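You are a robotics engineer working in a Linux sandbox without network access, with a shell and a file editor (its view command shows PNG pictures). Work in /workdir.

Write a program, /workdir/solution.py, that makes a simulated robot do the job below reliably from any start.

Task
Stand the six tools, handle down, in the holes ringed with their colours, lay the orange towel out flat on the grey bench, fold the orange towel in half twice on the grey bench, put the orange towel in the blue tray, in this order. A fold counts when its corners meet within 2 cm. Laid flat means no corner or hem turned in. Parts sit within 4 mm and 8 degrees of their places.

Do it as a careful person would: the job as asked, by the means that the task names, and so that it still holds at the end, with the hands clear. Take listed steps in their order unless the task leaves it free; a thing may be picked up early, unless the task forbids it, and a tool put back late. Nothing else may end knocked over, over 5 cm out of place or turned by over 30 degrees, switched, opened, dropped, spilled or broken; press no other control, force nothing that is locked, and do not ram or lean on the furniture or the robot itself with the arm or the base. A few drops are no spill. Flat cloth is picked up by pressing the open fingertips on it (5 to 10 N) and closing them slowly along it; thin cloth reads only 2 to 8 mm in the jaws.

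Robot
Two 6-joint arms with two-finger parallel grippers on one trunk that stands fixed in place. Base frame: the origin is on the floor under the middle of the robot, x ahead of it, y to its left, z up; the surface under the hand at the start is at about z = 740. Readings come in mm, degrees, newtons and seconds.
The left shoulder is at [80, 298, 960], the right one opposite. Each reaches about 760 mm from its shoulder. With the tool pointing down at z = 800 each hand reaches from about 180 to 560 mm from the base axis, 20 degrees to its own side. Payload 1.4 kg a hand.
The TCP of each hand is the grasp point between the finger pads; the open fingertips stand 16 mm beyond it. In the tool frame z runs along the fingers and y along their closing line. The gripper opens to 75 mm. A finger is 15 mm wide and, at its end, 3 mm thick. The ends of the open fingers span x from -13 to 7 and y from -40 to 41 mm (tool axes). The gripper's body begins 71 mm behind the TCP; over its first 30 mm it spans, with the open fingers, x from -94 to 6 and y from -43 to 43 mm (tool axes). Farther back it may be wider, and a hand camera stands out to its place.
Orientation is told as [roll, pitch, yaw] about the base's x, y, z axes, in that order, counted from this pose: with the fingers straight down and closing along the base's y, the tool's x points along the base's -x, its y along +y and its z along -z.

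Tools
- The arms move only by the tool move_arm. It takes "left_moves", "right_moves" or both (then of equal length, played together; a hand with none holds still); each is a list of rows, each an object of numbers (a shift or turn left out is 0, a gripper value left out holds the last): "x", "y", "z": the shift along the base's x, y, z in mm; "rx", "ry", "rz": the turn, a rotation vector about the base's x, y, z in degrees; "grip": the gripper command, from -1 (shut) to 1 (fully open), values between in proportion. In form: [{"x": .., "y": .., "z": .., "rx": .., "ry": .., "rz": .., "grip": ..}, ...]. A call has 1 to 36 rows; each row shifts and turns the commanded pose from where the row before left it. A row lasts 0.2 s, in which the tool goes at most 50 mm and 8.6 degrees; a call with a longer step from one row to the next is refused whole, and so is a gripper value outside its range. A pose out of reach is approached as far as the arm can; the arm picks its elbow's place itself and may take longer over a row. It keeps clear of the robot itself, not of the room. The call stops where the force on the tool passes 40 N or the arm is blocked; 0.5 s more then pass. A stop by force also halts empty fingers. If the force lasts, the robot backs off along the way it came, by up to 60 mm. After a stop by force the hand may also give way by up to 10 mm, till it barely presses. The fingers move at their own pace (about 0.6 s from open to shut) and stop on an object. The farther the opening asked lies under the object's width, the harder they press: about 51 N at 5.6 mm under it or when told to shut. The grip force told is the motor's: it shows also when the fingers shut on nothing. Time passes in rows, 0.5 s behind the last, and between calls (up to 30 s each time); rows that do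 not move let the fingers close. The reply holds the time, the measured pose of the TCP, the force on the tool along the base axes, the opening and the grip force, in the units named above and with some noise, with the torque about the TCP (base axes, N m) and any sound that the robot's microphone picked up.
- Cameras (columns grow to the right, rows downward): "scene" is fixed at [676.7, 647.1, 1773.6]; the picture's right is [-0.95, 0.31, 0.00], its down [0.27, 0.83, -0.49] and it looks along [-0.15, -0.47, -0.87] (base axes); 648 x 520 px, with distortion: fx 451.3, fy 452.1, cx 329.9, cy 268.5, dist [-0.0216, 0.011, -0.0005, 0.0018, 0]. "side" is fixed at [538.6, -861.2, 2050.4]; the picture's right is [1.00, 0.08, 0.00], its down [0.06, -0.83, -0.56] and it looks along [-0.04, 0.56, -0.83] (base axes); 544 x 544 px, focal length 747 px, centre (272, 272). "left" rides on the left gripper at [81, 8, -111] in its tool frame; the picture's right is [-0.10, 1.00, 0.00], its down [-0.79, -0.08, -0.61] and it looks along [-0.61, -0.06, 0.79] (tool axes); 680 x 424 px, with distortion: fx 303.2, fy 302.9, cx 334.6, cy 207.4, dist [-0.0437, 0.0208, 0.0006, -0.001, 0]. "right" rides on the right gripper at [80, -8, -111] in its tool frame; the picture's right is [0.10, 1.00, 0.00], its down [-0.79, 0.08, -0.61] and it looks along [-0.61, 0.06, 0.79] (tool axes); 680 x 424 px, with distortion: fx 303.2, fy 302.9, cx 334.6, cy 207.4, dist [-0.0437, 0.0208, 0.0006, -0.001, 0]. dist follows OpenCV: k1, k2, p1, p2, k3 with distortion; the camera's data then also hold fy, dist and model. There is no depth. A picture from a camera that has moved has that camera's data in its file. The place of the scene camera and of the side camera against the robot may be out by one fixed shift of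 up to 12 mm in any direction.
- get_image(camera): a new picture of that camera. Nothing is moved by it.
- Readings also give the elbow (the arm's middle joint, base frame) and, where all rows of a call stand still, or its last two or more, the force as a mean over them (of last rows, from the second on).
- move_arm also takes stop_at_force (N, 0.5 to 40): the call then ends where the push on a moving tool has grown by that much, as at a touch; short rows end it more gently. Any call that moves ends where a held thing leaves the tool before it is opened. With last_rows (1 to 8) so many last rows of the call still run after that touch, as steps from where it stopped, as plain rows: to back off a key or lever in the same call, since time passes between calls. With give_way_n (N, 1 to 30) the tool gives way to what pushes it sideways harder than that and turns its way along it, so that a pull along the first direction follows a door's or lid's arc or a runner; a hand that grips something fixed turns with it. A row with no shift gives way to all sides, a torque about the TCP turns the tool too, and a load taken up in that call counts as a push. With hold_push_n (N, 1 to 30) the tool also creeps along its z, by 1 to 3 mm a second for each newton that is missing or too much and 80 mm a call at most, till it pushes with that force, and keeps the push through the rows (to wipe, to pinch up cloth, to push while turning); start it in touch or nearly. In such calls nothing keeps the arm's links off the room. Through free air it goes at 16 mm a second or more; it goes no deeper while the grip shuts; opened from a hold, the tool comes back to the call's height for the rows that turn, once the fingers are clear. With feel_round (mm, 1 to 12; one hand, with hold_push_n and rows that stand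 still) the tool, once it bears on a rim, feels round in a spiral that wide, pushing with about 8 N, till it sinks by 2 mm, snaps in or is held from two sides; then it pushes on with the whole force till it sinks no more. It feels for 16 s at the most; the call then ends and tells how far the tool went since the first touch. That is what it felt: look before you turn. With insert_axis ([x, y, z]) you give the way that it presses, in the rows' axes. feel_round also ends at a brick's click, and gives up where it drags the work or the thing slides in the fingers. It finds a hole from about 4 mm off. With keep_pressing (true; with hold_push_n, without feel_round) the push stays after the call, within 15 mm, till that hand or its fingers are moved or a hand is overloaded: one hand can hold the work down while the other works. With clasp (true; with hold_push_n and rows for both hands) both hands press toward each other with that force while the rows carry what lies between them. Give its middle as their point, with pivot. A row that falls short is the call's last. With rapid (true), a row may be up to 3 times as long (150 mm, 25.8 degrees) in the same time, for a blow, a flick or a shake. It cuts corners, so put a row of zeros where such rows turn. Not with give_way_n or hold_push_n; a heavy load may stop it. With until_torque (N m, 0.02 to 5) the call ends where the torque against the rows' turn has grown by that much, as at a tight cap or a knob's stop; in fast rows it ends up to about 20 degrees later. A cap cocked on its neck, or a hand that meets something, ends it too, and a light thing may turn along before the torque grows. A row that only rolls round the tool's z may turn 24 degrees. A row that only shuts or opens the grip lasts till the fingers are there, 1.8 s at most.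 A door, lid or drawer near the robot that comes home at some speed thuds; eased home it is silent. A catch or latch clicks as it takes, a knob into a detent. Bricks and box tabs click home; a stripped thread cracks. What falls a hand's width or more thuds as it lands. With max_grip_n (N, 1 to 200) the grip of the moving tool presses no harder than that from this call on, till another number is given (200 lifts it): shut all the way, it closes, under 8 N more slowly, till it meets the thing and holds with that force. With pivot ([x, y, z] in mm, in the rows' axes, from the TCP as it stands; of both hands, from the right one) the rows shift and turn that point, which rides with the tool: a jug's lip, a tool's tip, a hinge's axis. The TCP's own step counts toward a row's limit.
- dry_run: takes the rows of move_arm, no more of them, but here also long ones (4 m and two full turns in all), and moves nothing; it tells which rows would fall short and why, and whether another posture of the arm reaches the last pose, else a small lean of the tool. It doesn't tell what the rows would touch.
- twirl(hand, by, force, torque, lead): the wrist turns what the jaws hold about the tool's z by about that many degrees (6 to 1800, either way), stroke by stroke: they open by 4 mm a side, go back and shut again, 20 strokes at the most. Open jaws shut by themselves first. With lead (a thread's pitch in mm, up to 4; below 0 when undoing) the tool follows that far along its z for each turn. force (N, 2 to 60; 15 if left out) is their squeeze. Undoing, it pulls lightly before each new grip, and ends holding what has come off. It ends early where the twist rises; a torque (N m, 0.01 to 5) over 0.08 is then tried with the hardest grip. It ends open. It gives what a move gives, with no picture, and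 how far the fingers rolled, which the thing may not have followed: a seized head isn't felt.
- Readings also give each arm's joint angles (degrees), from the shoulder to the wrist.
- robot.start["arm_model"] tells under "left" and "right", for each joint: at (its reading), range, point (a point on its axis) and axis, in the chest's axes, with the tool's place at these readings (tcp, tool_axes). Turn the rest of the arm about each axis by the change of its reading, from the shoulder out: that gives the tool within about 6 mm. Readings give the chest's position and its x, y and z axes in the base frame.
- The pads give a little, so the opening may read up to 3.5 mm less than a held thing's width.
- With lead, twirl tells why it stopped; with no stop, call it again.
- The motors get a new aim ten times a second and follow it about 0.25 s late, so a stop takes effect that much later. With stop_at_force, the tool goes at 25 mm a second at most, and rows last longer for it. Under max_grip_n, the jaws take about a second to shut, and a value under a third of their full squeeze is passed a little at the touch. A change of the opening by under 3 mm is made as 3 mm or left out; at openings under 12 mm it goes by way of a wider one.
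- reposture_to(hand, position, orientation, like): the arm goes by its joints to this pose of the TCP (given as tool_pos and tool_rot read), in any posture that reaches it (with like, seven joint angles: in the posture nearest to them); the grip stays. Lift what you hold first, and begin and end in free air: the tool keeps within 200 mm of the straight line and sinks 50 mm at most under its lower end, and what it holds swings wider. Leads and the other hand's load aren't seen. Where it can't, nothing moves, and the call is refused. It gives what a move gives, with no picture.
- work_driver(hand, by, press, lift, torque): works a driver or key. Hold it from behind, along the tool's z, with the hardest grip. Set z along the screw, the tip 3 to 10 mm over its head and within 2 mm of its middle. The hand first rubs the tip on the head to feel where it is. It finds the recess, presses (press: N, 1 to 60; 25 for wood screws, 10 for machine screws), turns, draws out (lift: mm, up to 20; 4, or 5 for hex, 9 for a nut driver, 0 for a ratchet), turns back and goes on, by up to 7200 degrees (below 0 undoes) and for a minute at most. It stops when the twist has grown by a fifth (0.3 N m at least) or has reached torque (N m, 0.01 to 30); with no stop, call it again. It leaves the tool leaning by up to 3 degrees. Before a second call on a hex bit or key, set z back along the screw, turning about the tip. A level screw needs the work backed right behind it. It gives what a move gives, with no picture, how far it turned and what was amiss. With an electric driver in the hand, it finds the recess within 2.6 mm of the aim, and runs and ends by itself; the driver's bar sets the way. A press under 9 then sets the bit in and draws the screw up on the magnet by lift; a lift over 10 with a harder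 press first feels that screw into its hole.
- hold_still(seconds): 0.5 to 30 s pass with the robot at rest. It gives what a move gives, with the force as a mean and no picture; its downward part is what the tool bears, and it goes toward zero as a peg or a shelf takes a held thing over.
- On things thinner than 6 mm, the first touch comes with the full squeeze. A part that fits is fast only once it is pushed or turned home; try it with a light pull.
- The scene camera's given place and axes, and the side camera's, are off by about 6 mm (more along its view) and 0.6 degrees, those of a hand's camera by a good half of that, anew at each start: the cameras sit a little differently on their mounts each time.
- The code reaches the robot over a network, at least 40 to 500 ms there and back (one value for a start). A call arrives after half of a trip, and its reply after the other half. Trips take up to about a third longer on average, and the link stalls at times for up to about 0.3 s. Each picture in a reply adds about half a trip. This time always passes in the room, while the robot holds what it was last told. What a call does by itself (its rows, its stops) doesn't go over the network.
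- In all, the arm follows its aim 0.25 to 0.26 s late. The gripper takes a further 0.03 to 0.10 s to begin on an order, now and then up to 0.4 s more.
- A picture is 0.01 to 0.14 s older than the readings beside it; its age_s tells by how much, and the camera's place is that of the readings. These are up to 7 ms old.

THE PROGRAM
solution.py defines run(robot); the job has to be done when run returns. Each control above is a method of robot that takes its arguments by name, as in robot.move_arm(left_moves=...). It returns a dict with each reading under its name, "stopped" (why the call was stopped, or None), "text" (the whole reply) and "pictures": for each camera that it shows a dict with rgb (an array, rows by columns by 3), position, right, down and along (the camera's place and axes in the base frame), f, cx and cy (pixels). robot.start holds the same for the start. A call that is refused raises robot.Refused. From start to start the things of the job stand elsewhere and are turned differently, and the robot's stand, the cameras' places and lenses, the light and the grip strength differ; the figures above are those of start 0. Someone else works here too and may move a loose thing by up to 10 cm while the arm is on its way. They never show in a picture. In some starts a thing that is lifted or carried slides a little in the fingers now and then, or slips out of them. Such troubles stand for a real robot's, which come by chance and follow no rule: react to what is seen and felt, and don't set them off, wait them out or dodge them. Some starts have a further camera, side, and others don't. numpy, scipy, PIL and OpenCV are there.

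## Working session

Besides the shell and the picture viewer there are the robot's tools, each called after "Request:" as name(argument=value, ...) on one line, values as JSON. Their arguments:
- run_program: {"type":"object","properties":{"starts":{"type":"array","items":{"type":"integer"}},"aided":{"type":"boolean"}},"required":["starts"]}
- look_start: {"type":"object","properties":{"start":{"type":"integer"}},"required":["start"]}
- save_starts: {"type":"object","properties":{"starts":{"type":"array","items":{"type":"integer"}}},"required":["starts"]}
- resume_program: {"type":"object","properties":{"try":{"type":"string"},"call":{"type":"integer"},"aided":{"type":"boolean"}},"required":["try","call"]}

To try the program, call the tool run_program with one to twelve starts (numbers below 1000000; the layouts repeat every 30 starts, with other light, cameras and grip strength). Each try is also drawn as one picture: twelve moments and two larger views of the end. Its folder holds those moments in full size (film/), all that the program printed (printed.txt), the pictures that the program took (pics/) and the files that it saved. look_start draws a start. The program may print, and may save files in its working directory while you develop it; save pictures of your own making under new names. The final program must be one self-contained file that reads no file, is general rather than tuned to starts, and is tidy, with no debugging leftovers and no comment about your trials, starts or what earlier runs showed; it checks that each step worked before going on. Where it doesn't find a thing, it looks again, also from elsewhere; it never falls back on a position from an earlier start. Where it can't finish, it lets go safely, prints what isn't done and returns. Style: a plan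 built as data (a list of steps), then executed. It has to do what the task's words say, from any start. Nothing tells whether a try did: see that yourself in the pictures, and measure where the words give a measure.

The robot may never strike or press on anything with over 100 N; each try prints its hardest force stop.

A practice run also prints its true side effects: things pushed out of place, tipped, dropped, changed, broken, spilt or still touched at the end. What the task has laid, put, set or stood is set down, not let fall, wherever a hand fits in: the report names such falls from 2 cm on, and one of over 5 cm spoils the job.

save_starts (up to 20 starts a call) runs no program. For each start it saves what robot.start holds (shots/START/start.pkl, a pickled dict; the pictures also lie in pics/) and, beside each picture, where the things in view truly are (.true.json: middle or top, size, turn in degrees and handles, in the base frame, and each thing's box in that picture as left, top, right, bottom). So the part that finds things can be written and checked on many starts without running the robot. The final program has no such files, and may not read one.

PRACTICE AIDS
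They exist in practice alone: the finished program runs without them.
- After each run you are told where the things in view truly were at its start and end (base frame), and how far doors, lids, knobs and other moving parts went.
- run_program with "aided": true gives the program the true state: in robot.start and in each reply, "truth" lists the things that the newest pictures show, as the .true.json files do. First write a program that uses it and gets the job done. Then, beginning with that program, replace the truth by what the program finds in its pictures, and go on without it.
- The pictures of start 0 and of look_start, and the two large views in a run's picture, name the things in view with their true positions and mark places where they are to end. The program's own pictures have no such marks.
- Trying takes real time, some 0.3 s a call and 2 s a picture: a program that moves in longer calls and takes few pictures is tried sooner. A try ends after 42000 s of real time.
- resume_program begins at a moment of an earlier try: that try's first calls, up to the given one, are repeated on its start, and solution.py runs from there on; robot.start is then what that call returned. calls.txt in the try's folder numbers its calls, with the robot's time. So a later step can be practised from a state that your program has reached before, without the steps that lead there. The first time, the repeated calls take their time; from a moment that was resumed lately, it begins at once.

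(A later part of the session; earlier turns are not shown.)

```bash
cd /workdir/dev; cat src/68_finding.py src/70_cloth.py
```

```text
# ---------------------------------------------------------------- finding the towel and the tray

TOWEL_LENGTH, TOWEL_WIDTH, LAYER = 408.0, 298.0, 6.0
WHOLE_BENCH, MID_BENCH = ((130, -640), (900, 480)), ((190, -420), (820, 330))
Tip = namedtuple('Tip', 'point inward flaw')
ROUNDED, SHAPELESS = 0.8, 1.0  # the flaws of a mere end of the outline, and of a place within it
BALL = np.vstack([box_corners(-np.ones(3), np.ones(3)) * 0.66, 1.15 * np.eye(3), -1.15 * np.eye(3)])


def disc(radius):
    return cv2.getStructuringElement(cv2.MORPH_ELLIPSE, (2 * int(radius) + 1,) * 2)


def grown(mask, radius):
    return cv2.dilate(mask.astype(np.uint8), disc(radius)) > 0


def largest_patch(mask):
    count, labels, stats, _ = cv2.connectedComponentsWithStats(mask.astype(np.uint8))
    return labels == 1 + stats[1:, cv2.CC_STAT_AREA].argmax() if count > 1 else mask


def over_area(view, low, high):
    """The pixels whose rays come down on this part of the bench."""
    height, width = view.free.shape
    ground = view.on_level(4.0 * np.stack(np.meshgrid(np.arange(width // 4), np.arange(height // 4)), -1) + 2, BENCH)[..., :2]
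    inside = ((ground > low) & (ground < high)).all(-1)
    return (cv2.resize(inside.astype(np.uint8), (width, height), interpolation=cv2.INTER_NEAREST) > 0) & (view.free > 0)


def patches_like(core, amount, least, floor, alike, area):
    """The patches that reach into the area and have the least share of the core's amount of colour, against what lies around the core."""
    if core.sum() < 120:
        return np.zeros_like(core)
    full, around = np.median(amount[core]), max(np.percentile(amount[grown(core, 20) & ~grown(core, 4)], 35), floor)
    mask = (amount > around + least * (full - around)) & alike
    mask = cv2.morphologyEx(cv2.morphologyEx(mask.astype(np.uint8), cv2.MORPH_OPEN, disc(1)), cv2.MORPH_CLOSE, disc(2))
    count, labels = cv2.connectedComponents(mask)
    strong = np.bincount(labels[area & (amount > 0.7 * full)], minlength=count)
    return (strong[labels] > 25 + 0.03 * np.bincount(labels.ravel())[labels]) & (mask > 0)


def mark_things(view, bounds):
    """Notes in the view which pixels show the towel, which must reach into the bounds, and which the tray."""
    red, green, blue = cv2.GaussianBlur(view.rgb.astype(np.float32), (0, 0), 0.7).transpose(2, 0, 1)
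    warmth, redness = (red - blue) / (red + green + blue + 15), (red - green) / (red - blue + 1e-3)
    area = over_area(view, *bounds)
    core = largest_patch(~grown(~(area & (warmth > 0.27) & (red > 45) & (abs(redness - 0.66) < 0.13)), 2))
    shade = np.median(redness[core]) if core.any() else 0
    view.towel = patches_like(core, warmth, 0.36, -0.03, (redness > shade - 0.11) & (redness < shade + 0.32), area)
    area = over_area(view, WHOLE_BENCH[0], (900, 100))
    core = largest_patch(area & (warmth < -0.13) & (abs(redness - 0.45) < 0.25))
    view.tray = patches_like(core, -warmth, 0.28, -0.08, abs(redness - 0.45) < 0.5, area)


def look(scene, name, bounds=MID_BENCH):
    """A view with the towel and the tray marked in it, and all but the tray that may stand before them hidden."""
    view = scene.rig.look(name)
    beside_fingers = view.free > 0
    middle, half = np.array(PLATFORM)
    parts = [box_corners((-60, y, 793), (middle[0] + half[0] + 6, y + 110, 868)) for y in range(-440, 440, 110)]
    for arm in scene.rig.arms.values():
        centres, radii = body_of(arm.side, arm.pose, arm.width)
        balls = [centre + (radius + 8) * BALL for centre, radius in zip([arm_base(arm.side), *centres[:9]], [50, *radii[:9]])]
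        parts += [np.vstack(pair) for pair in zip(balls, balls[1:])]
        if arm.name != name:
            hand = gripper_parts(arm.width) + [box_corners((-30, -10, -190), (90, 10, -125))]
            parts += [(arm.pose[0] + part[:, None] @ arm.pose[1].T + 7 * BALL).reshape(-1, 3) for part in hand]
    view.hide(parts)
    mark_things(view, bounds)
    view.hide([scene.stand.to_base(box_corners((STAND_X - 15, -100, 0), (STAND_X + 15, 100, STAND_TOP + TOOL_LENGTH - HOLE_DEPTH + 5)))])
    board = view.covered_by([scene.board.to_base(box_corners((-175, -115, 0), (175, 115, BOARD_TOP + 2))),
                             scene.board.to_base(box_corners((-174, -85, 0), (100, 85, 42))),
                             scene.stand.to_base(box_corners((STAND_X - 32, -109, 0), (STAND_X + 32, 109, STAND_TOP + 3)))])
    view.free[board & ~view.covered_by([scene.board.to_base(board_outline(5))])] = 0
    # the fingers and the board shine orange beside the towel, so only a wide patch on the board counts
    radius = min(22 * view.focal[0] / length(view.pose[0] - scene.board.pose[0]), 30)
    wide = cv2.morphologyEx(view.towel.astype(np.uint8), cv2.MORPH_OPEN, disc(radius))
    view.towel &= beside_fingers & (~board | (wide > 0))
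    return view


def overview(scene, arms):
    """Views from the fixed cameras, and from these hands raised at their own sides."""
    middle = at_height(scene.workplace + [190, 0], BENCH)
    goals = {}
    for arm in arms:
        R = hand_axes(-62 * arm.side, 3)
        goals[arm] = middle - 500 * R @ unit([-0.54, 0, 0.84]) - R @ arm.mount()[0], R
    travel(scene, goals, dict.fromkeys(arms, FULL_OPENING), rest=4)
    return [look(scene, name) for name in [arm.name for arm in arms] + list(scene.rig.fixed)]


def rim_of(view, mask, other):
    """Pixel places on the mask's outline where nothing else stands before it."""
    contours = cv2.findContours(mask.astype(np.uint8), cv2.RETR_EXTERNAL, cv2.CHAIN_APPROX_NONE)[0]
    uv = np.vstack([np.zeros((0, 2), int)] + [contour[::2, 0] for contour in contours])
    clear = cv2.erode(((view.free > 0) & ~other).astype(np.uint8), disc(3), borderValue=0)
    return uv[clear[uv[:, 1], uv[:, 0]] > 0] + 0.5


def rectangle(middle, yaw, half):
    """Corners, counter-clockwise from the one that is near and left at yaw 0."""
    return middle[:2] + np.array([[-1, 1], [-1, -1], [1, -1], [1, 1]]) * half @ rz(yaw)[:2, :2].T


def frame_yaw(corners):
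    """The heading of a rectangle's sides, within a quarter turn of the base's x."""
    return wrap(heading(corners[2] + corners[3] - corners[0] - corners[1]), 180)


def sizes_of(corners):
    """The lengths of the near, right, far and left side."""
    return length(np.roll(corners, -1, 0) - corners)


def outside_sides(corners, points):
    """How far each point lies outside each side of a convex outline."""
    sides = unit(np.roll(corners, -1, 0) - corners)
    normals = sides[:, ::-1] * [1, -1]
    return points[..., :2] @ normals.T - (corners * normals).sum(1)


def fit_slab(rims, corners, heights, firmness):
    """Fits the four corners of a slab that lies on the bench to its rims, given as pairs of a view and pixel places.

    heights gives its height at each side, and firmness how well it keeps its shape.
    Also tells what length of each side was seen, and how much of the rims near it agrees."""
    grounds = [np.vstack([view.on_level(uv, BENCH + z)[:, :2] for view, uv in rims if len(uv)] + [np.zeros((0, 2))]) for z in (1, 31)]
    first = corners - corners.mean(0)

    def misses(corners):
        low, high = (outside_sides(corners, ground) for ground in grounds)
        return np.minimum(low, low + (high - low) * (np.array(heights) - 1) / 30)

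    def misfit(x, near, scale, guess):
        corners = x[3:].reshape(4, 2) + x[:2] + first @ rz(x[2])[:2, :2].T
        miss = misses(corners)[near].max(1) / scale
        return np.concatenate([np.sign(miss) * np.sqrt(np.log1p(miss ** 2)), (x[:3] - guess) / [25, 25, 8], x[3:] * firmness])

    x = np.concatenate([corners.mean(0), np.zeros(9)])
    guess = x[:3].copy()
    for scale in (10, 4, 2):
        near = abs(misses(corners).max(1)) < 4 * scale
        x = least_squares(misfit, x, args=(near, scale, guess), max_nfev=20).x
        corners = x[3:].reshape(4, 2) + x[:2] + first @ rz(x[2])[:2, :2].T
    miss = misses(corners)
    agree = abs(miss.max(1)) < 6
    seen = [8.0 * len(np.unique(grounds[0][agree & (miss.argmax(1) == k)] @ unit(corners[(k + 1) % 4] - corners[k]) // 8)) for k in range(4)]
    return corners, np.array(seen), agree.sum() / max((abs(miss.max(1)) < 45).sum(), 1)


def creases_in(view):
    """The pixels of the towel at which its shading changes sharply: at ridges, and at hems that lie on it."""
    inner = cv2.erode((view.towel & (view.free > 0)).astype(np.uint8), disc(3), borderValue=0).astype(np.float32)
    level = np.log(view.rgb.astype(np.float32).sum(2) + 10)
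    fine, coarse = (cv2.GaussianBlur(level * inner, (0, 0), s) / (cv2.GaussianBlur(inner, (0, 0), s) + 1e-6) for s in (1.5, 4.5))
    return abs(fine - coarse) * inner > 0.06


class Footprint:
    """Where on a level the views show a thing, and where they show that there is none of it.

    Unknown things may stand before the fixed cameras, so these count only where no hand sees the bench."""

    def __init__(self, views, masks, z):
        self.plan = plan = Plan(*WHOLE_BENCH, 2.0)
        shown, self.bare, self.creased, settled = np.zeros((4, *plan.shape), bool)
        for view, mask in sorted(zip(views, masks), key=lambda pair: pair[0].name not in SIDES):
            here = plan.lay(view, mask.astype(np.float32), z) > 0.5
            clear = plan.lay(view, view.free * ~grown(view.towel & ~mask, 2), z) > 0.99
            shown |= here
            if view.name in SIDES:
                self.creased |= plan.lay(view, creases_in(view).astype(np.float32), z) > 0.5
                self.bare |= clear & ~here
                settled |= clear
            else:
                self.bare |= clear & ~here & ~settled
        covered = shown & ~self.bare
        self.covered = covered & largest_patch(grown(cv2.erode(covered.astype(np.uint8), disc(3)), 11))
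        self.cells = plan.xy[self.covered]
        self.area = len(self.cells) * plan.cell ** 2

    def creased_within(self, corners):
        """The creased area inside an outline."""
        return (outside_sides(corners, self.plan.xy[self.creased]).max(1) < 0).sum() * self.plan.cell ** 2

    def lack_at(self, corners):
        """How far each corner lies out on the bare bench."""
        return cdist(corners, self.plan.xy[~self.bare]).min(1)

    def end_toward(self, outward, near=None, pull=0.0):
        """The middle of the outline's end in a heading, as a tip; near restricts it to the surroundings of a point, to which pull draws it."""
        cells = self.cells if near is None else self.cells[length(self.cells - near[:2]) < 130]
        if len(cells) < 100:
            raise Failure('the towel is not in view')
        out = cells @ along(outward)[:2] - (pull * length(cells - near[:2]) if pull else 0)
        middle = cells[out > out.max() - 14].mean(0)
        point = cells[(length(cells - middle) - 0.9 * out).argmin()]
        return Tip(at_height(point, BENCH), heading(cells[length(cells - point) < 40].mean(0) - point), ROUNDED)

    def tip_near(self, point, within):
        return min((tip for tip in self.tips() if length(tip.point - point) < within), key=lambda tip: length(tip.point - point), default=None)

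    def box(self):
        """The least rectangle about the thing, or None."""
        if len(self.cells) < 1000:
            return None
        middle, size, yaw = cv2.minAreaRect(self.cells.astype(np.float32))
        return rectangle(np.array(middle), wrap(yaw, 90), np.array(size if abs(wrap(yaw, 180)) < 45 else size[::-1]) / 2)

    def is_packet(self):
        """Whether it is the towel, folded up."""
        box = self.box()
        return box is not None and 0.84 * sizes_of(box)[:2].prod() < self.area < 0.62 * TOWEL_LENGTH * TOWEL_WIDTH

    def tips(self):
        """The outline's tips, each as its place, the heading into the cloth, and how unlike a free square corner it is."""
        plan, rim = self.plan, self.covered & grown(self.bare, 1)
        filled = self.covered + 0.5 * (~self.covered & ~self.bare)
        near, far = (cv2.filter2D(filled, -1, disc(r / plan.cell) / disc(r / plan.cell).sum()) for r in (20, 46))
        share = np.where(rim, near + far, 9) / 2
        found = []
        while share.min() < 0.41 and len(found) < 8:
            cell = np.unravel_index(share.argmin(), share.shape)
            away = plan.xy - plan.xy[cell]
            distance = length(away)
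            share[distance < 36] = 9
            tip = self.covered & (distance < 44)
            flaw = abs(near[cell] - 0.27) + abs(far[cell] - 0.26) + 0.4 * self.creased[tip].mean()
            if tip.sum() > 0.09 * (distance < 44).sum():
                found.append(Tip(at_height(plan.xy[cell], BENCH), heading(away[tip].mean(0)), flaw))
        return found


def towel_footprint(views, z=BENCH + 4):
    return Footprint(views, [view.towel for view in views], z)


def fit_towel(views, corners, heights, firmness=0.1):
    return fit_slab([(view, rim_of(view, view.towel, view.tray)) for view in views if view.name in SIDES], corners, heights, firmness)


def fit_tray(scene, views):
    """Takes the tray's place from the views if they show it; tells whether they do.

    Unless it stands about as it did, two opposite walls have to tell its length from its width."""
    rims = [(view, rim_of(view, view.tray, view.towel)) for view in views]
    guesses = [(scene.tray.pose[0], scene.tray.yaw)] if scene.tray else []
    box = Footprint(views, [view.tray for view in views], BENCH + TRAY_TOP / 2).box()
    if box is not None:
        guesses += [(box.mean(0), heading(box[3] - box[0]) + quarter) for quarter in (0, 90)]
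    for middle, yaw in guesses:
        corners, seen, share = fit_slab(rims, rectangle(middle, yaw, TRAY_HALF), [TRAY_TOP] * 4, 0.6)
        LOG('   tray', ''.join(view.name[0] for view in views), corners.mean(0), heading(corners[3] - corners[0]), seen, share)
        tray = Tray((*corners.mean(0), frame_yaw(corners)))
        sure = np.minimum(seen[:2], seen[2:]).max() > 20 or scene.tray and tray.is_near(scene.tray, 130, 35)
        if sure and share > 0.65 and seen[::2].sum() > 70 and seen[1::2].sum() > 70:
            scene.tray = tray
            return True
    return False


# ---------------------------------------------------------------- handling cloth

# A tip is pinched along its middle line, with the outer finger on the bench beside it.
TIP_OPENING, TIP_DEPTH = 60.0, 47.0
SLIDE_REACH = 612.0
ONE_LAYER = 5.6  # the most that a single layer reads in the jaws


def rub(rig, grips, opening, widths, force):
    """Presses the fingertips down while they go through these widths.

    From the opening to the last width, each hand goes from its first pose to its second."""
    aims = {}
    for arm, grip in grips.items():
        track = [arm.joints_for(raised(pose_between(*grip, (w - opening) / (widths[-1] - opening)), 1)) for w in np.append(widths[0], widths)]
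        aims[arm] = [a + arm.lean_for(q, -(force + 0.3 * (k % 2)) * UP) for k, (a, q) in enumerate(zip(arm.aims(track), track))]
    return rig.play(aims, dict.fromkeys(grips, [None, None, *widths[1:]]), rest=3)


def pinch(rig, grips, opening, force=4.0):
    """Presses the open fingertips on the cloth, closes them slowly along it, and tells whether they hold some.

    grips gives each arm's poses in touch with the bench, as it begins to close and as it ends."""
    poses = {arm: pose for arm, (pose, _) in grips.items()}
    rig.move({arm: [raised(pose, 24)] for arm, pose in poses.items()}, speed=110, openings=dict.fromkeys(grips, opening), rest=2)
    rig.settle({arm: raised(pose, 24) for arm, pose in poses.items()}, 1.6, 16 * UP, (1, 1, 0.3), tries=3)
    rig.move({arm: [raised(pose, 3)] for arm, pose in poses.items()}, speed=45, rest=1)
    LOG('  low', *[x for arm, pose in poses.items() for x in (tips_of(arm.pose) - tips_of(pose), arm.force)])
    for _ in range(3):
        if rub(rig, grips, opening, np.append(np.linspace(min(max(arm.width for arm in grips), opening), 13, 9), 0), force):
            break
    LOG('  shut', *[x for arm, (_, pose) in grips.items() for x in (tips_of(arm.pose) - tips_of(pose), arm.force, arm.width)], CORNERS())
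    return all(map(is_holding, grips))


def slide(scene, strokes, force=1.5):
    """Presses the shut fingertips lightly on the cloth and slides them; strokes lists each hand's points, with the axes that it should have there."""
    rig, stages = scene.rig, []
    poses = {arm: tips_at(*strokes[arm][0]) if arm in strokes else arm.pose for arm in rig.arms.values()}
    for places in zip(*strokes.values()):
        poses = free_poses(scene, dict(zip(strokes, places)), poses)
        stages.append({arm: poses[arm] for arm in strokes})
    LOG('   stages', {arm.name[0]: ' '.join('%d/%d/%d/%d' % (yaw_of(p[1]), np.degrees(np.arccos(np.clip(-p[1][2, 2], -1, 1))), arm.slack(p), scene.room(arm, p, 0, s.get(rig.other(arm)))) for s in stages for p in [s[arm]]) for arm in strokes})
    first, last = stages[0], stages[-1]
    travel(scene, {arm: raised(pose, 32) for arm, pose in first.items()}, dict.fromkeys(first, 0), rest=2)
    rig.settle({arm: raised(pose, 24) for arm, pose in first.items()}, 3.0, 16 * UP, (1, 1, 0.3), tries=2)
    rig.move({arm: [raised(pose, -2)] for arm, pose in first.items()}, speed=45, rest=3, push=-force * UP)
    LOG('  pressed', force, *[x for arm, pose in first.items() for x in (arm.name[0], tips_of(arm.pose) - tips_of(pose), arm.force)], CORNERS())
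    offsets = {arm: tips_of(arm.pose) - tips_of(pose) for arm, pose in first.items()}
    leads = dict.fromkeys(first, np.zeros(3))
    for stage in stages[1:] + [last] * 5:
        rig.move({arm: [(p + offsets[arm] + leads[arm], R)] for arm, (p, R) in stage.items()}, speed=45, rest=2, push=-force * UP)
        misses = {arm: at_height(tips_of(pose) + offsets[arm] - tips_of(arm.pose), 0) for arm, pose in stage.items()}
        LOG('  slid', *[x for arm in stage for x in (arm.name[0], 'miss', tips_of(stage[arm]) + offsets[arm] - tips_of(arm.pose), arm.force)], CORNERS())
        if stage is last:
            misses = {arm: miss for arm, miss in misses.items() if miss @ unit(strokes[arm][-1][0] - strokes[arm][-2][0]) > 3}
        if not misses:
            break
        leads.update({arm: leads[arm] + miss * min(1.2 if stage is last else 0.7, 9 / length(miss)) for arm, miss in misses.items()})
    rig.move({arm: [raised(arm.pose, 45)] for arm in first}, speed=80, rest=0)


def check_holding(arms):
    for arm in arms:
        if not is_holding(arm):
            raise Failure('the towel is not in the %s hand' % arm.name)


def carry_cloth(scene, ways, speed=130.0, rest=1):
    done = carry(scene, ways, speed, rest)
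    check_holding(ways)
    if not done:
        raise Failure('the arms were stopped: %s' % scene.rig.stopped)


def draw(scene, ways, speed=130.0, rest=1):
    """Takes held tips through points, each given against the workplace with the heading in which the cloth runs from the hand."""
    origin = at_height(scene.workplace, BENCH)
    carry_cloth(scene, {arm: [(origin + point, rz(inward) @ scene.holds[arm]) for point, inward in way] for arm, way in ways.items()}, speed, rest)


def let_go(scene, ways, opening):
    """Opens the hands while they take their first step, and moves them on; ways lists each hand's shifts from where it is."""
    rig = scene.rig
    poses = {arm: arm.pose for arm in ways}
    rig.move({arm: [shifted(poses[arm], way[0])] for arm, way in ways.items()}, speed=60, openings=dict.fromkeys(ways, opening), rest=3)
    carry(scene, {arm: [(tips_of(poses[arm]) + shift, poses[arm][1]) for shift in way[1:]] for arm, way in ways.items()}, speed=90, rest=0)


def tip_pose(scene, arm, tip):
    """The cost and pose for pinching a tip, best with the hand's front toward its own side of the cloth, and never across the tray's wall."""
    point = tip.point + (TIP_DEPTH - TIP_OPENING / 2) * along(tip.inward) + floor_under(scene, tip.point) * UP
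    swerves = [swerve for swerve in (*range(-50, 51, 10), *range(130, 231, 10))
               if scene.tray.gap(point + np.outer(np.linspace(-36, 36, 9), along(tip.inward + swerve))).min() > 14]
    options = [(abs(wrap(swerve, 180)) + 30 * (swerve > 90) + 0.4 * abs(lean), tips_at(point, hand_axes(tip.inward + 90 * arm.side + swerve, lean)))
               for swerve in swerves for lean in (0, 8, 16, 22, 28, 33, 38, 43, -8, -16)]
    return cheapest(scene, arm, options, TIP_OPENING, scene.rig.other(arm).pose, (0, 70))


def floor_under(scene, point):
    """The height above the bench of what lies under a point."""
    on_board = (abs(scene.board.to_local(point)[:2]) < BOARD_HALF).all()
    return BOARD_TOP if on_board else TRAY_FLOOR * (abs(scene.tray.to_local(point)[:2]) < TRAY_HALF).all()


def reach_tip(scene, arm, tip):
    cost, pose = tip_pose(scene, arm, tip)
    if cost > 160:
        raise Failure('the %s hand cannot get at the towel' % arm.name)
    return pose


def sight_tip(scene, arm, tip):
    """Takes the open hand over a tip, and returns the tip as the hand sees it from there."""
    first = tip
    for _ in range(3):
        travel(scene, {arm: raised(reach_tip(scene, arm, tip), 70)}, {arm: TIP_OPENING}, rest=4)
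        if tip.flaw == SHAPELESS:
            break
        view = look(scene, arm.name)
        DUMP('tip', [view])
        footprint, sought = towel_footprint([view]), tip
        tip = footprint.tip_near(sought.point, 35) or footprint.end_toward(first.inward + 180, first.point, 0.6)
        LOG('  tip', arm.name, *sought, 'seen', *tip, CORNERS())
        if length(tip.point - sought.point) < 40:
            break
    return tip


def note_hold(scene, arm, pose, inward):
    scene.holds[arm] = hand_axes(90 * arm.side + wrap(yaw_of(pose[1]) - inward + 90, 180))


def take_tip(scene, arm, tip):
    """Pinches a tip, harder if the first pinch misses, and lifts it a little; tells whether it was a clean corner."""
    for force in (2.5 if tip.flaw == SHAPELESS else 4.0, 8.0):
        tip = sight_tip(scene, arm, tip)
        pose = reach_tip(scene, arm, tip)
        if length(turn_of(pose[1] @ arm.pose[1].T)) > 25:
            travel(scene, {arm: raised(pose, 70)}, rest=0)
        if pinch(scene.rig, {arm: (pose, shifted(pose, 8 * along(tip.inward)))}, TIP_OPENING, force):
            carry(scene, {arm: [(tips_of(pose) + 45 * UP + 20 * along(tip.inward), pose[1])]})
            if is_holding(arm):
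                break
        LOG('TROUBLE missed', CORNERS())
    check_holding([arm])
    note_hold(scene, arm, pose, tip.inward)
    return tip.flaw < 0.3 and arm.width < ONE_LAYER


def put_down(scene):
    """Lets go of any cloth; if it is lifted, it is first hung over the middle of the bench and lowered there or, failing that, where it is."""
    rig = scene.rig
    arms = [arm for arm in rig.arms.values() if is_holding(arm)]
    if not arms:
        return
    both, ways = len(arms) == 2, {}
    for arm in arms:
        place, R = at_height(scene.workplace + [205, 135 * arm.side * both], BENCH + 30), hand_axes(yaw_of(arm.pose[1]))
        ways[arm] = [(place + (270 if both else 400) * UP, R), (place, R)]
    try:
        if max(tips_of(arm.pose)[2] for arm in arms) > BENCH + 35:
            if not both:
                travel(scene, {rig.other(arms[0]): rest_pose(rig.other(arms[0]))}, rest=0)
            carry(scene, ways, speed=110)
        let_go(scene, dict.fromkeys(arms, [8 * UP, 110 * UP]), 45)
    except Failure as failure:
        rig.say('Lowering the towel where it is: %s' % failure)
        LOG('TROUBLE put down', failure)
        drops = {arm: next((drop for drop in range(5, 500, 5) if scene.room(arm, raised(arm.pose, -drop), 45) < 20), 5) - 5 for arm in arms}
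        rig.move({arm: [raised(arm.pose, -drop)] for arm, drop in drops.items()}, speed=80)
        rig.grip(arms, [45] * 3)
```

```bash
cd /workdir/dev; cat src/74_flatten.py src/72_tray.py
```

```text
# ---------------------------------------------------------------- laying the towel flat
# Hung by one corner, the towel shows the opposite one; held by both and trailed, it shows the other two.
# Held by a hem and trailed, it lays the opposite hem out clean. Places are given against the workplace.

EDGE_INSET = TIP_DEPTH / np.sqrt(2)
# Throws: how far out and how high the hands are, row by row. They swing the hanging towel out and drop it, so that its end cannot tuck under.
THROW_END = (168, 490), (202, 497), (278, 500), (320, 500), (318, 495), (280, 460), (247, 396), (220, 325), (197, 290)
THROW_FLAPS = (330, 290), (285, 275), (248, 252), (216, 220), (186, 187), (156, 155), (125, 120)
THROW_NEAR = (298, 422), (290, 431), (216, 427), (138, 434), (135, 435), (188, 371), (209, 297), (216, 236), (222, 213)
THROW_FAR = (180, 420), (235, 426), (320, 432), (375, 430), (375, 420), (345, 385), (310, 315), (275, 245), (230, 195), (195, 170)
HEM_SPAN = 250.0  # between hands that hold a short hem taut by its corners


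def find_towel(scene, views):
    """The towel's footprint in the views or, failing that, as the hands see it from other places."""
    for xy in ((450, -250), (600, -50), (450, 250), (300, 60), (450, -480), None):
        footprint = towel_footprint(views)
        if footprint.box() is not None:
            return footprint
        if xy:
            arm = scene.rig.left if xy[1] > 0 else scene.rig.right
            withdraw(scene.rig)
            views = [look(scene, arm.name)] if look_at(scene.rig, arm, at_height(xy, BENCH), 430) else []
    raise Failure('it is nowhere to be seen')


def upper_tip(scene, arm, corner, outward, layers):
    """The corner of the uppermost of so many layers, as the hand sees it from above."""
    top = BENCH + floor_under(scene, at_height(corner, BENCH)) + LAYER * layers + 1
    view = peer(scene, arm, at_height(corner, top), [-UP], outward + 180)
    return Tip(at_height(layer_corners(view, corner, outward, top)[0][0] if view else corner, BENCH), outward + 180, 0)


def peel(scene, tips, layers):
    """Pinches the uppermost of so many layers by its tips.

    The fingers pass over the layers under it; they are set lower if they catch nothing, and higher if they catch two."""
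    rig = scene.rig
    poses = {arm: raised(reach_tip(scene, arm, tip), LAYER * layers - 3.5) for arm, tip in tips.items()}
    for arm, pose in poses.items():
        note_hold(scene, arm, pose, tips[arm].inward)
        LOG('  PEEL', layers, arm.name, tips[arm].point, tips[arm].inward, yaw_of(pose[1]), CORNERS())
    travel(scene, {arm: raised(pose, 45) for arm, pose in poses.items()}, dict.fromkeys(poses, TIP_OPENING), rest=0)
    for n in range(3):
        if n:
            rig.move({arm: [raised(pose, 4)] for arm, pose in poses.items()}, speed=50, openings=dict.fromkeys(poses, TIP_OPENING), rest=2)
        pinch(rig, {arm: (pose, shifted(pose, 8 * along(tips[arm].inward))) for arm, pose in poses.items()}, TIP_OPENING, 0.3)
        LOG('  PEELED', n, *[x for arm, pose in poses.items() for x in (arm.name, tips_of(pose)[2] - BENCH, tips_of(arm.pose)[2] - BENCH, arm.width)], CORNERS())
        poses = {arm: raised(pose, 3 if is_holding(arm) else -3) for arm, pose in poses.items() if not 1 < arm.width < ONE_LAYER}
        if not poses:
            break


def lift_layer(scene, corners, layers):
    """Lifts the uppermost of so many layers by its corners, each given by its place and the heading outward."""
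    tips = {arm: upper_tip(scene, arm, *corner, layers) for arm, corner in corners.items()}
    peel(scene, tips, layers)
    carry_cloth(scene, {arm: [(tips_of(arm.pose) + 45 * UP + 20 * along(tip.inward), arm.pose[1])] for arm, tip in tips.items()})


def unfold(scene):
    """Takes the halved towel by the corners of its upper layer, and throws it open."""
    yaw, scene.open_side = frame_yaw(scene.towel), None
    lift_layer(scene, {arm: (scene.towel[OWN_CORNERS[arm.name][1]], yaw + 45 * arm.side) for arm in scene.rig.arms.values()}, 2)
    lay_near(scene, 160)


def pick_up(scene, footprint):
    """Takes the towel by a tip or, if it lies folded or tips have not served, by its upper layer; returns the hand that has it."""
    rig, middle = scene.rig, at_height(footprint.cells.mean(0), BENCH)
    ends = [footprint.end_toward(a) for a in range(0, 360, 45)] + footprint.tips()
    within = [Tip(end.point + 50 * along(end.inward), end.inward, SHAPELESS) for end in ends]
    scene.pickups += 1
    open_side, scene.open_side = scene.open_side, None
    if open_side is not None and footprint.is_packet():
        layers = 4 if footprint.area < 0.4 * TOWEL_LENGTH * TOWEL_WIDTH else 2
        lift_layer(scene, {rig.right: (footprint.end_toward(open_side).point, open_side)}, layers)
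        return rig.right
    layered = open_side is not None or scene.pickups % 4 == 0 or footprint.is_packet()
    toward = 0.5 * layered * along(-45) if open_side is None else 1.5 * along(open_side)
    for tips in [ends] * (not layered) + [within, [Tip(middle, a, SHAPELESS) for a in range(0, 360, 90)]]:
        options = [(tip_pose(scene, arm, tip)[0] + 400 * tip.flaw - 0.6 * length(tip.point - middle) + 60 * (arm is rig.left)
                    - (tip.point - middle) @ toward, arm, tip) for tip in tips for arm in (rig.right, rig.left)]
        _, arm, tip = min(options, key=lambda option: option[0])
        try:
            take_tip(scene, arm, tip)
            return arm
        except Failure as failure:
            rig.say('Trying another grip: %s' % failure)
            LOG('TROUBLE', failure, CORNERS())
            put_down(scene)
            travel(scene, {arm: rest_pose(arm)})
    raise Failure('neither hand gets hold of the towel')


def throw(scene, ways, rows):
    """Plays a throw; ways turns its rows into the hands' ways."""
    draw(scene, ways(rows[:1]), speed=110, rest=6)
    LOG('  hang', *[arm.width for arm in scene.rig.arms.values()], CORNERS())
    draw(scene, ways(rows[1:]), speed=None)
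    LOG('  thrown', len(rows), *[tips_of(arm.pose) - at_height(scene.workplace, BENCH) for arm in ways(rows)], CORNERS())


def side_by_side(scene, y, gap, inward, rows):
    """Both hands' ways through these distances and heights; the cloth runs from the right hand in the inward heading, and mirrored from the left."""
    return {arm: [((x, y + arm.side * gap / 2, height), -inward * arm.side) for x, height in rows] for arm in scene.rig.arms.values()}


def stretch(scene):
    """Lifts the towel with both hands and draws them apart until it is taut; returns how far apart they are then."""
    def span():
        return length(tips_of(scene.rig.left.pose) - tips_of(scene.rig.right.pose))

    draw(scene, side_by_side(scene, -25, np.clip(span(), 215, 380), 90, [(200, 200), (270, 300)]), rest=0)
    for gap in (285, 380, 470):
        if gap > span() + 30:
            draw(scene, side_by_side(scene, -25, gap, 90, [(270, 300)]), speed=70, rest=2)
            LOG('  stretch', gap, span(), *[x for arm in scene.rig.arms.values() for x in (arm.width, arm.force)], CORNERS())
            if span() < gap - 18:
                break
    return span()


def trail(scene, arm):
    """Lets the towel hang from one hand and trails it on the bench; returns its end or, if that hung short, its cleanest tip."""
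    other, inward = scene.rig.other(arm), -40 * arm.side

    def ways(rows):
        return {arm: [(np.array([25, 170 * arm.side, height]) + out * along(inward), inward) for out, height in rows]}

    travel(scene, {other: rest_pose(other)}, rest=0)
    draw(scene, ways([(230, 250), (THROW_END[0][0], 440)]), speed=150, rest=0)
    throw(scene, ways, THROW_END)
    draw(scene, ways([(0, 190)]))
    views = overview(scene, [other])
    DUMP('trail', views)
    footprint, hand = towel_footprint(views), at_height(tips_of(arm.pose), BENCH)
    tips = [footprint.end_toward(inward)]
    LOG('  trail', tips_of(arm.pose), *tips[0], length(tips[0].point - hand), CORNERS())
    if length(tips[0].point - hand) < 300:
        tips += [tip for tip in footprint.tips() if length(tip.point - hand) > 130 and tip_pose(scene, other, tip)[0] < 120]
    return min(tips, key=lambda tip: 700 * tip.flaw - length(tip.point - hand))


def take_diagonal(scene, footprint):
    """Takes the towel by a tip, and then by its end, hand over hand, until they hold opposite corners; returns how far apart these are."""
    arm = pick_up(scene, footprint)
    for _ in range(4):
        other = scene.rig.other(arm)
        take_tip(scene, other, trail(scene, arm))
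        span = stretch(scene)
        if span > 385:
            return span
        let_go(scene, {arm: [np.array([0, -10 * arm.side, 0]), np.array([0, 50 * arm.side, 50])]}, 50)
        arm = other
    raise Failure('the towel does not hang out')


def trade_corner(scene, span):
    """Trails the towel by its diagonal; the hand that is farther from the free corner then takes that one.

    This puts a short hem between the hands."""
    rig, middle = scene.rig, at_height((scene.workplace[0] + 215, 0), BENCH)
    for _ in range(2):
        throw(scene, partial(side_by_side, scene, -25, span - 8, 90), THROW_FLAPS)
        draw(scene, side_by_side(scene, -scene.workplace[1], span - 15, 90, [(55, 75)]), speed=110, rest=3)
        views = [look(scene, name) for name in [*SIDES, *rig.fixed]]
        DUMP('tips', views)
        footprint = towel_footprint(views)
        tips = [tip for tip in footprint.tips() if length(tip.point - middle) < 190] + [footprint.end_toward(0, middle)]
        tip = min(tips, key=lambda tip: 400 * tip.flaw - tip.point[0])
        LOG('  flaps', 0, scene.workplace, [(t.point[:2].astype(int).tolist(), round(float(t.flaw), 2)) for t in tips], CORNERS())
        if tip.flaw < 0.3 and tip.point[0] > middle[0] - 35:
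            break
    arm = max(rig.arms.values(), key=lambda arm: length(tips_of(arm.pose) - tip.point))
    carry(scene, {arm: [(at_height(scene.workplace + [110, 135 * arm.side], BENCH + 30), hand_axes(yaw_of(arm.pose[1])))]}, speed=110)
    let_go(scene, {arm: [8 * UP, 110 * UP]}, 45)
    take_tip(scene, arm, tip)


def near_hem(scene, footprint):
    """The left and the right tip of a short hem that lies toward the robot and in reach, or None."""
    rig, found = scene.rig, []
    tips = [tip for tip in footprint.tips() if tip.flaw < 0.4] + [footprint.end_toward(a) for a in (135, -135)]
    for left in tips:
        for right in tips:
            span, course = length(left.point - right.point), heading(right.point - left.point)
            angles = wrap(np.array([left.inward - course, course + 180 - right.inward]))
            if 235 < span < 325 and abs(wrap(course + 90)) < 40 and abs(angles - 45).max() < 40:
                cost = max(tip_pose(scene, rig.left, left)[0], tip_pose(scene, rig.right, right)[0])
                LOG('  hem', left.point, right.point, span, angles, left.flaw, right.flaw, cost, footprint.area)
                found += [(left.flaw + right.flaw + (abs(span - 292) + abs(angles - 45).sum()) / 100, left, right)] * bool(cost < 150)
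    return min(found, key=lambda hem: hem[0])[1:] if found and footprint.area > 0.58 * TOWEL_LENGTH * TOWEL_WIDTH else None


def lay_near(scene, inward):
    """Throws the towel toward the robot by the held hem, so that the other hem lies clean and near."""
    ways = partial(side_by_side, scene, -25, HEM_SPAN, inward)
    draw(scene, ways([(230, 200), (THROW_NEAR[0][0], 380)]), rest=0)
    throw(scene, ways, THROW_NEAR)
    draw(scene, ways([(335, 190), (335, 35)]))
    LOG('  AWAY', 2, scene.workplace, CORNERS())
    let_go(scene, dict.fromkeys(scene.rig.arms.values(), [8 * UP, 110 * UP]), 50)


def lay_far(scene):
    """Throws the towel out by the held hem, and draws it flat toward the robot."""
    ways = partial(side_by_side, scene, -4, HEM_SPAN, 20)
    draw(scene, ways([(171, 200), (THROW_FAR[0][0], 380)]), rest=0)
    throw(scene, ways, THROW_FAR)
    draw(scene, side_by_side(scene, -4, HEM_SPAN, 45, [(EDGE_INSET + 55, 45), (EDGE_INSET, 10)]), speed=90, rest=2)
    LOG('  TOWARD', 3, scene.workplace, CORNERS())
    let_go(scene, {arm: [np.array([-3, 3 * arm.side, 6]), np.array([-12, 12 * arm.side, 70])] for arm in scene.rig.arms.values()}, 40)


def smooth(scene):
    """Strokes that end of the spread towel outward which is farther from where it should lie."""
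    rig, corners = scene.rig, scene.towel
    shifts = rectangle(scene.workplace + [TOWEL_LENGTH / 2 - 2, 0], 0, (TOWEL_LENGTH / 2 + 8, TOWEL_WIDTH / 2 + 2)) - corners
    shifts[:, 0] = [min(shifts[0, 0], -3), min(shifts[1, 0], -3), max(shifts[2, 0], 3), max(shifts[3, 0], 3)]
    strokes = {}
    for arm, k in zip((rig.left, rig.right), max(([0, 1], [3, 2]), key=lambda end: length(shifts[end]).max())):
        inward, across = unit(corners[3 - k] - corners[k]), unit(corners[k ^ 1] - corners[k])
        points, shift = corners[k] + 35 * across + np.outer(np.arange(40, 200, 5), inward), shifts[k] * min(1, 65 / length(shifts[k]))
        point = points[(length(points + shift - arm_base(arm.side)[:2]) < SLIDE_REACH).argmax()]
        ends = [at_height(p, BENCH + LAYER) for p in (point, point + shift)]
        base = arm_base(arm.side)
        R = free_pose(scene, arm, max(ends, key=lambda p: length(p - base)), hand_axes(heading(ends[0] - base) - 35 * arm.side), 0)[1]
        strokes[arm] = [(p, R) for p in ends]
    LOG('  SMOOTH', 'near' if k == 1 else 'far', *[x[0][:2] for s in strokes.values() for x in s], CORNERS())
    slide(scene, strokes)


def lies_flat(scene, views):
    """Whether the towel lies flat, and on the workplace."""
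    return lies_as(FLAT, scene, views) and length(scene.towel[:2].mean(0) - scene.workplace) < 35 and abs(frame_yaw(scene.towel)) < 6


def lay_flat(scene):
    """Spreads the towel out on the workplace, whatever state it is in.

    A spread towel is smoothed and a near hem is thrown out; if that does not do, the towel is turned end for end, and at last taken up anew."""
    arms, hems, strokes = list(scene.rig.arms.values()), 0, 0
    put_down(scene)
    while scene.rig.spent < 1:
        views = make_room(scene)
        if lies_flat(scene, views):
            scene.open_side = None
            return
        LOG('UNFLAT', REPORT())
        footprint = find_towel(scene, views)
        strokes = strokes + 1 if strokes < 4 and lies_as(SPREAD, scene, views) and length(scene.towel[:2].mean(0) - scene.workplace) < 90 else 0
        scene.tray_touched = True
        try:
            if strokes:
                smooth(scene)
                continue
            if scene.open_side is not None and lies_as(DOUBLED, scene, views):
                unfold(scene)
                continue
            hem = near_hem(scene, footprint) if hems < 7 else None
            hems = hems + 1 if hem else 0
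            if not hem:
                trade_corner(scene, take_diagonal(scene, footprint))
                lay_near(scene, 160)
            elif all([take_tip(scene, arm, tip) for arm, tip in zip(arms, hem)]) and hems % 4:
                lay_far(scene)
            else:
                lay_near(scene, 20)
        except TROUBLES as failure:
            scene.rig.say('Taking the towel up again: %s' % failure)
            LOG('TROUBLE', failure, CORNERS(), '' if isinstance(failure, Failure) else traceback.format_exc())
            put_down(scene)
    raise Failure('it does not come to lie flat')


# ---------------------------------------------------------------- making room between the board and the tray

WALL_OPENING = 40.0
NEAREST_TRAY = 400.0  # nearer to the robot, the hand has no room to lay the towel into it


def find_tray(scene, views):
    """Finds the tray in the views or, failing that, from several places of the right hand."""
    for xy in ((450, -320), (330, -300), (560, -330), (450, -150), (450, -480), None):
        if fit_tray(scene, views):
            return scene.book_tray()
        views = [look(scene, 'right')] if xy and look_at(scene.rig, scene.rig.right, at_height(xy, BENCH), 430) else []
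    raise Failure('the tray is not in view')


def wall_grip(scene, goal, towel):
    """The hand's pose, in the tray's frame, that takes a wall clear of the towel and can take it to the goal."""
    tray, arm, options = scene.tray, scene.rig.right, []
    for normal, (out, half) in zip((0, 90, 180, 270), (TRAY_HALF, TRAY_HALF[::-1]) * 2):
        for s in np.arange(-120, 121, 20):
            point = (out - TRAY_WALL / 2) * along(normal) + s * along(normal + 90)
            near_towel = (length(towel.cells - tray.to_base(point)[:2]) < 45).any()
            cost = 0.15 * abs(s) + 15 * (normal % 180 == 0) + 100 * near_towel
            options += [(cost + 0.6 * abs(lean), tips_at(point + 13 * UP, hand_axes(normal + yaw, lean)))
                        for yaw in (-90, 90) for lean in (0, 10, 20, 30, -10) if abs(s) < half - 25]
    for _, grip in sorted(options, key=lambda option: option[0]):
        poses = [raised(chain(frame, grip), lift) for frame in (tray.pose, goal) for lift in (0, 70)]
        if all(arm.slack(pose) > SLACK_WANTED for pose in poses) and all(scene.room(arm, pose, WALL_OPENING, but=tray) > 12 for pose in poses):
            return grip
    raise Failure('the hand cannot get at the tray')


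def shift_tray(scene, goal, towel):
    """Slides the tray by its wall to the goal."""
    rig, arm, before = scene.rig, scene.rig.right, scene.tray
    change = np.append(goal.place[:2] - before.place[:2], wrap(goal.yaw - before.yaw, 180))
    grip = wall_grip(scene, Tray(before.place + change).pose, towel)
    travel(scene, {arm: raised(scene.tray.placed(grip), 70)}, {arm: WALL_OPENING}, rest=4)
    view = look(scene, 'right')
    DUMP('wall', [view])
    seen = fit_tray(scene, [view]) or fit_tray(scene, [view] + [look(scene, name) for name in rig.fixed])
    if not seen or length(scene.tray.pose[0] - before.pose[0]) > 40 or abs(scene.tray.yaw - before.yaw) > 10:
        raise Failure('the tray has moved')
    tray, goal, scene.tray_touched = scene.tray, Tray(scene.tray.place + change), True
    rig.move({arm: [raised(tray.placed(grip), 30)]}, speed=90, rest=2)
    rig.settle({arm: raised(tray.placed(grip), 30)}, 2.5, tries=2)
    rig.move({arm: [tray.placed(grip)]}, speed=50, rest=2)
    rig.grip([arm], [26, 13, 0], rest=2)
    LOG('  wall', arm.width, grip[0], goal.place, arm.force)
    if arm.width < 9:
        held = chain(undo(arm.pose), tray.pose)
        rig.move({arm: [raised(chain(goal.pose, undo(held)), 2)]}, speed=60, rest=3)
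        middle, axes = chain(arm.pose, held)
        scene.tray = Tray((*middle[:2], heading(axes[:, 0])))
    let_go(scene, {arm: [2 * UP, 70 * UP]}, 30)


def plan_workplace(scene):
    """Chooses where the towel is to lie; returns the tray as it has to stand for that."""
    board, home = scene.board.to_base(board_outline()), scene.tray_home
    stand = scene.stand.to_base(box_corners((STAND_X - 27, -110, 0), (STAND_X + 27, 110, 0)))
    left, right = min(board[:, 1].min(), stand[:, 1].min()), home.corners[:, 1].max()
    half = TOWEL_WIDTH / 2
    y = min(left - half - 28, max(right + half + 62, 0))
    scene.workplace = np.array([np.clip(min(board[:, 0].min(), home.corners[:, 0].min()) + 8, 245, 272), y])
    LOG('workplace', scene.workplace, left, right, 'moved', scene.tray_moved, TRUTH('blue tray') and (TRUTH('blue tray')['centre'], TRUTH('blue tray')['yaw']))
    x = max(home.place[0], NEAREST_TRAY)
    if right < y - half - 48:
        return Tray((x, *home.place[1:]))
    return Tray((x, min(y - half - 62 - TRAY_HALF[1], home.place[1]), 0))


def make_room(scene):
    """Sees to it that the towel has room to lie flat; returns fresh views of the bench."""
    rig = scene.rig
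    for tries in range(5):
        views = overview(scene, [rig.left, rig.right])
        DUMP('over', views)
        find_tray(scene, views[1:3])
        goal = plan_workplace(scene)
        if scene.tray.corners[:, 1].max() < scene.workplace[1] - TOWEL_WIDTH / 2 - 42 and (tries or scene.tray.is_near(goal, 32, 15)):
            return views
        try:
            shift_tray(scene, goal, towel_footprint(views))
        except Failure as failure:
            rig.say('Looking anew for the tray: %s' % failure)
            LOG('TROUBLE', failure)
    raise Failure('the tray leaves no room for the towel')


def return_tray(scene):
    """Puts the tray back if it had to make much room, or was dragged."""
    rig = scene.rig
    for _ in range(5):
        views = overview(scene, [rig.right])
        find_tray(scene, views[:2])
        LOG('  home', scene.tray_moved)
        if scene.tray.is_near(scene.tray_home, 22, 12):
            return
        try:
            shift_tray(scene, scene.tray_home, towel_footprint(views, BENCH + 15))
        except Failure as failure:
            rig.say('Looking anew for the tray: %s' % failure)
            LOG('TROUBLE', failure)
    raise Failure('the tray is not back in its place')
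```

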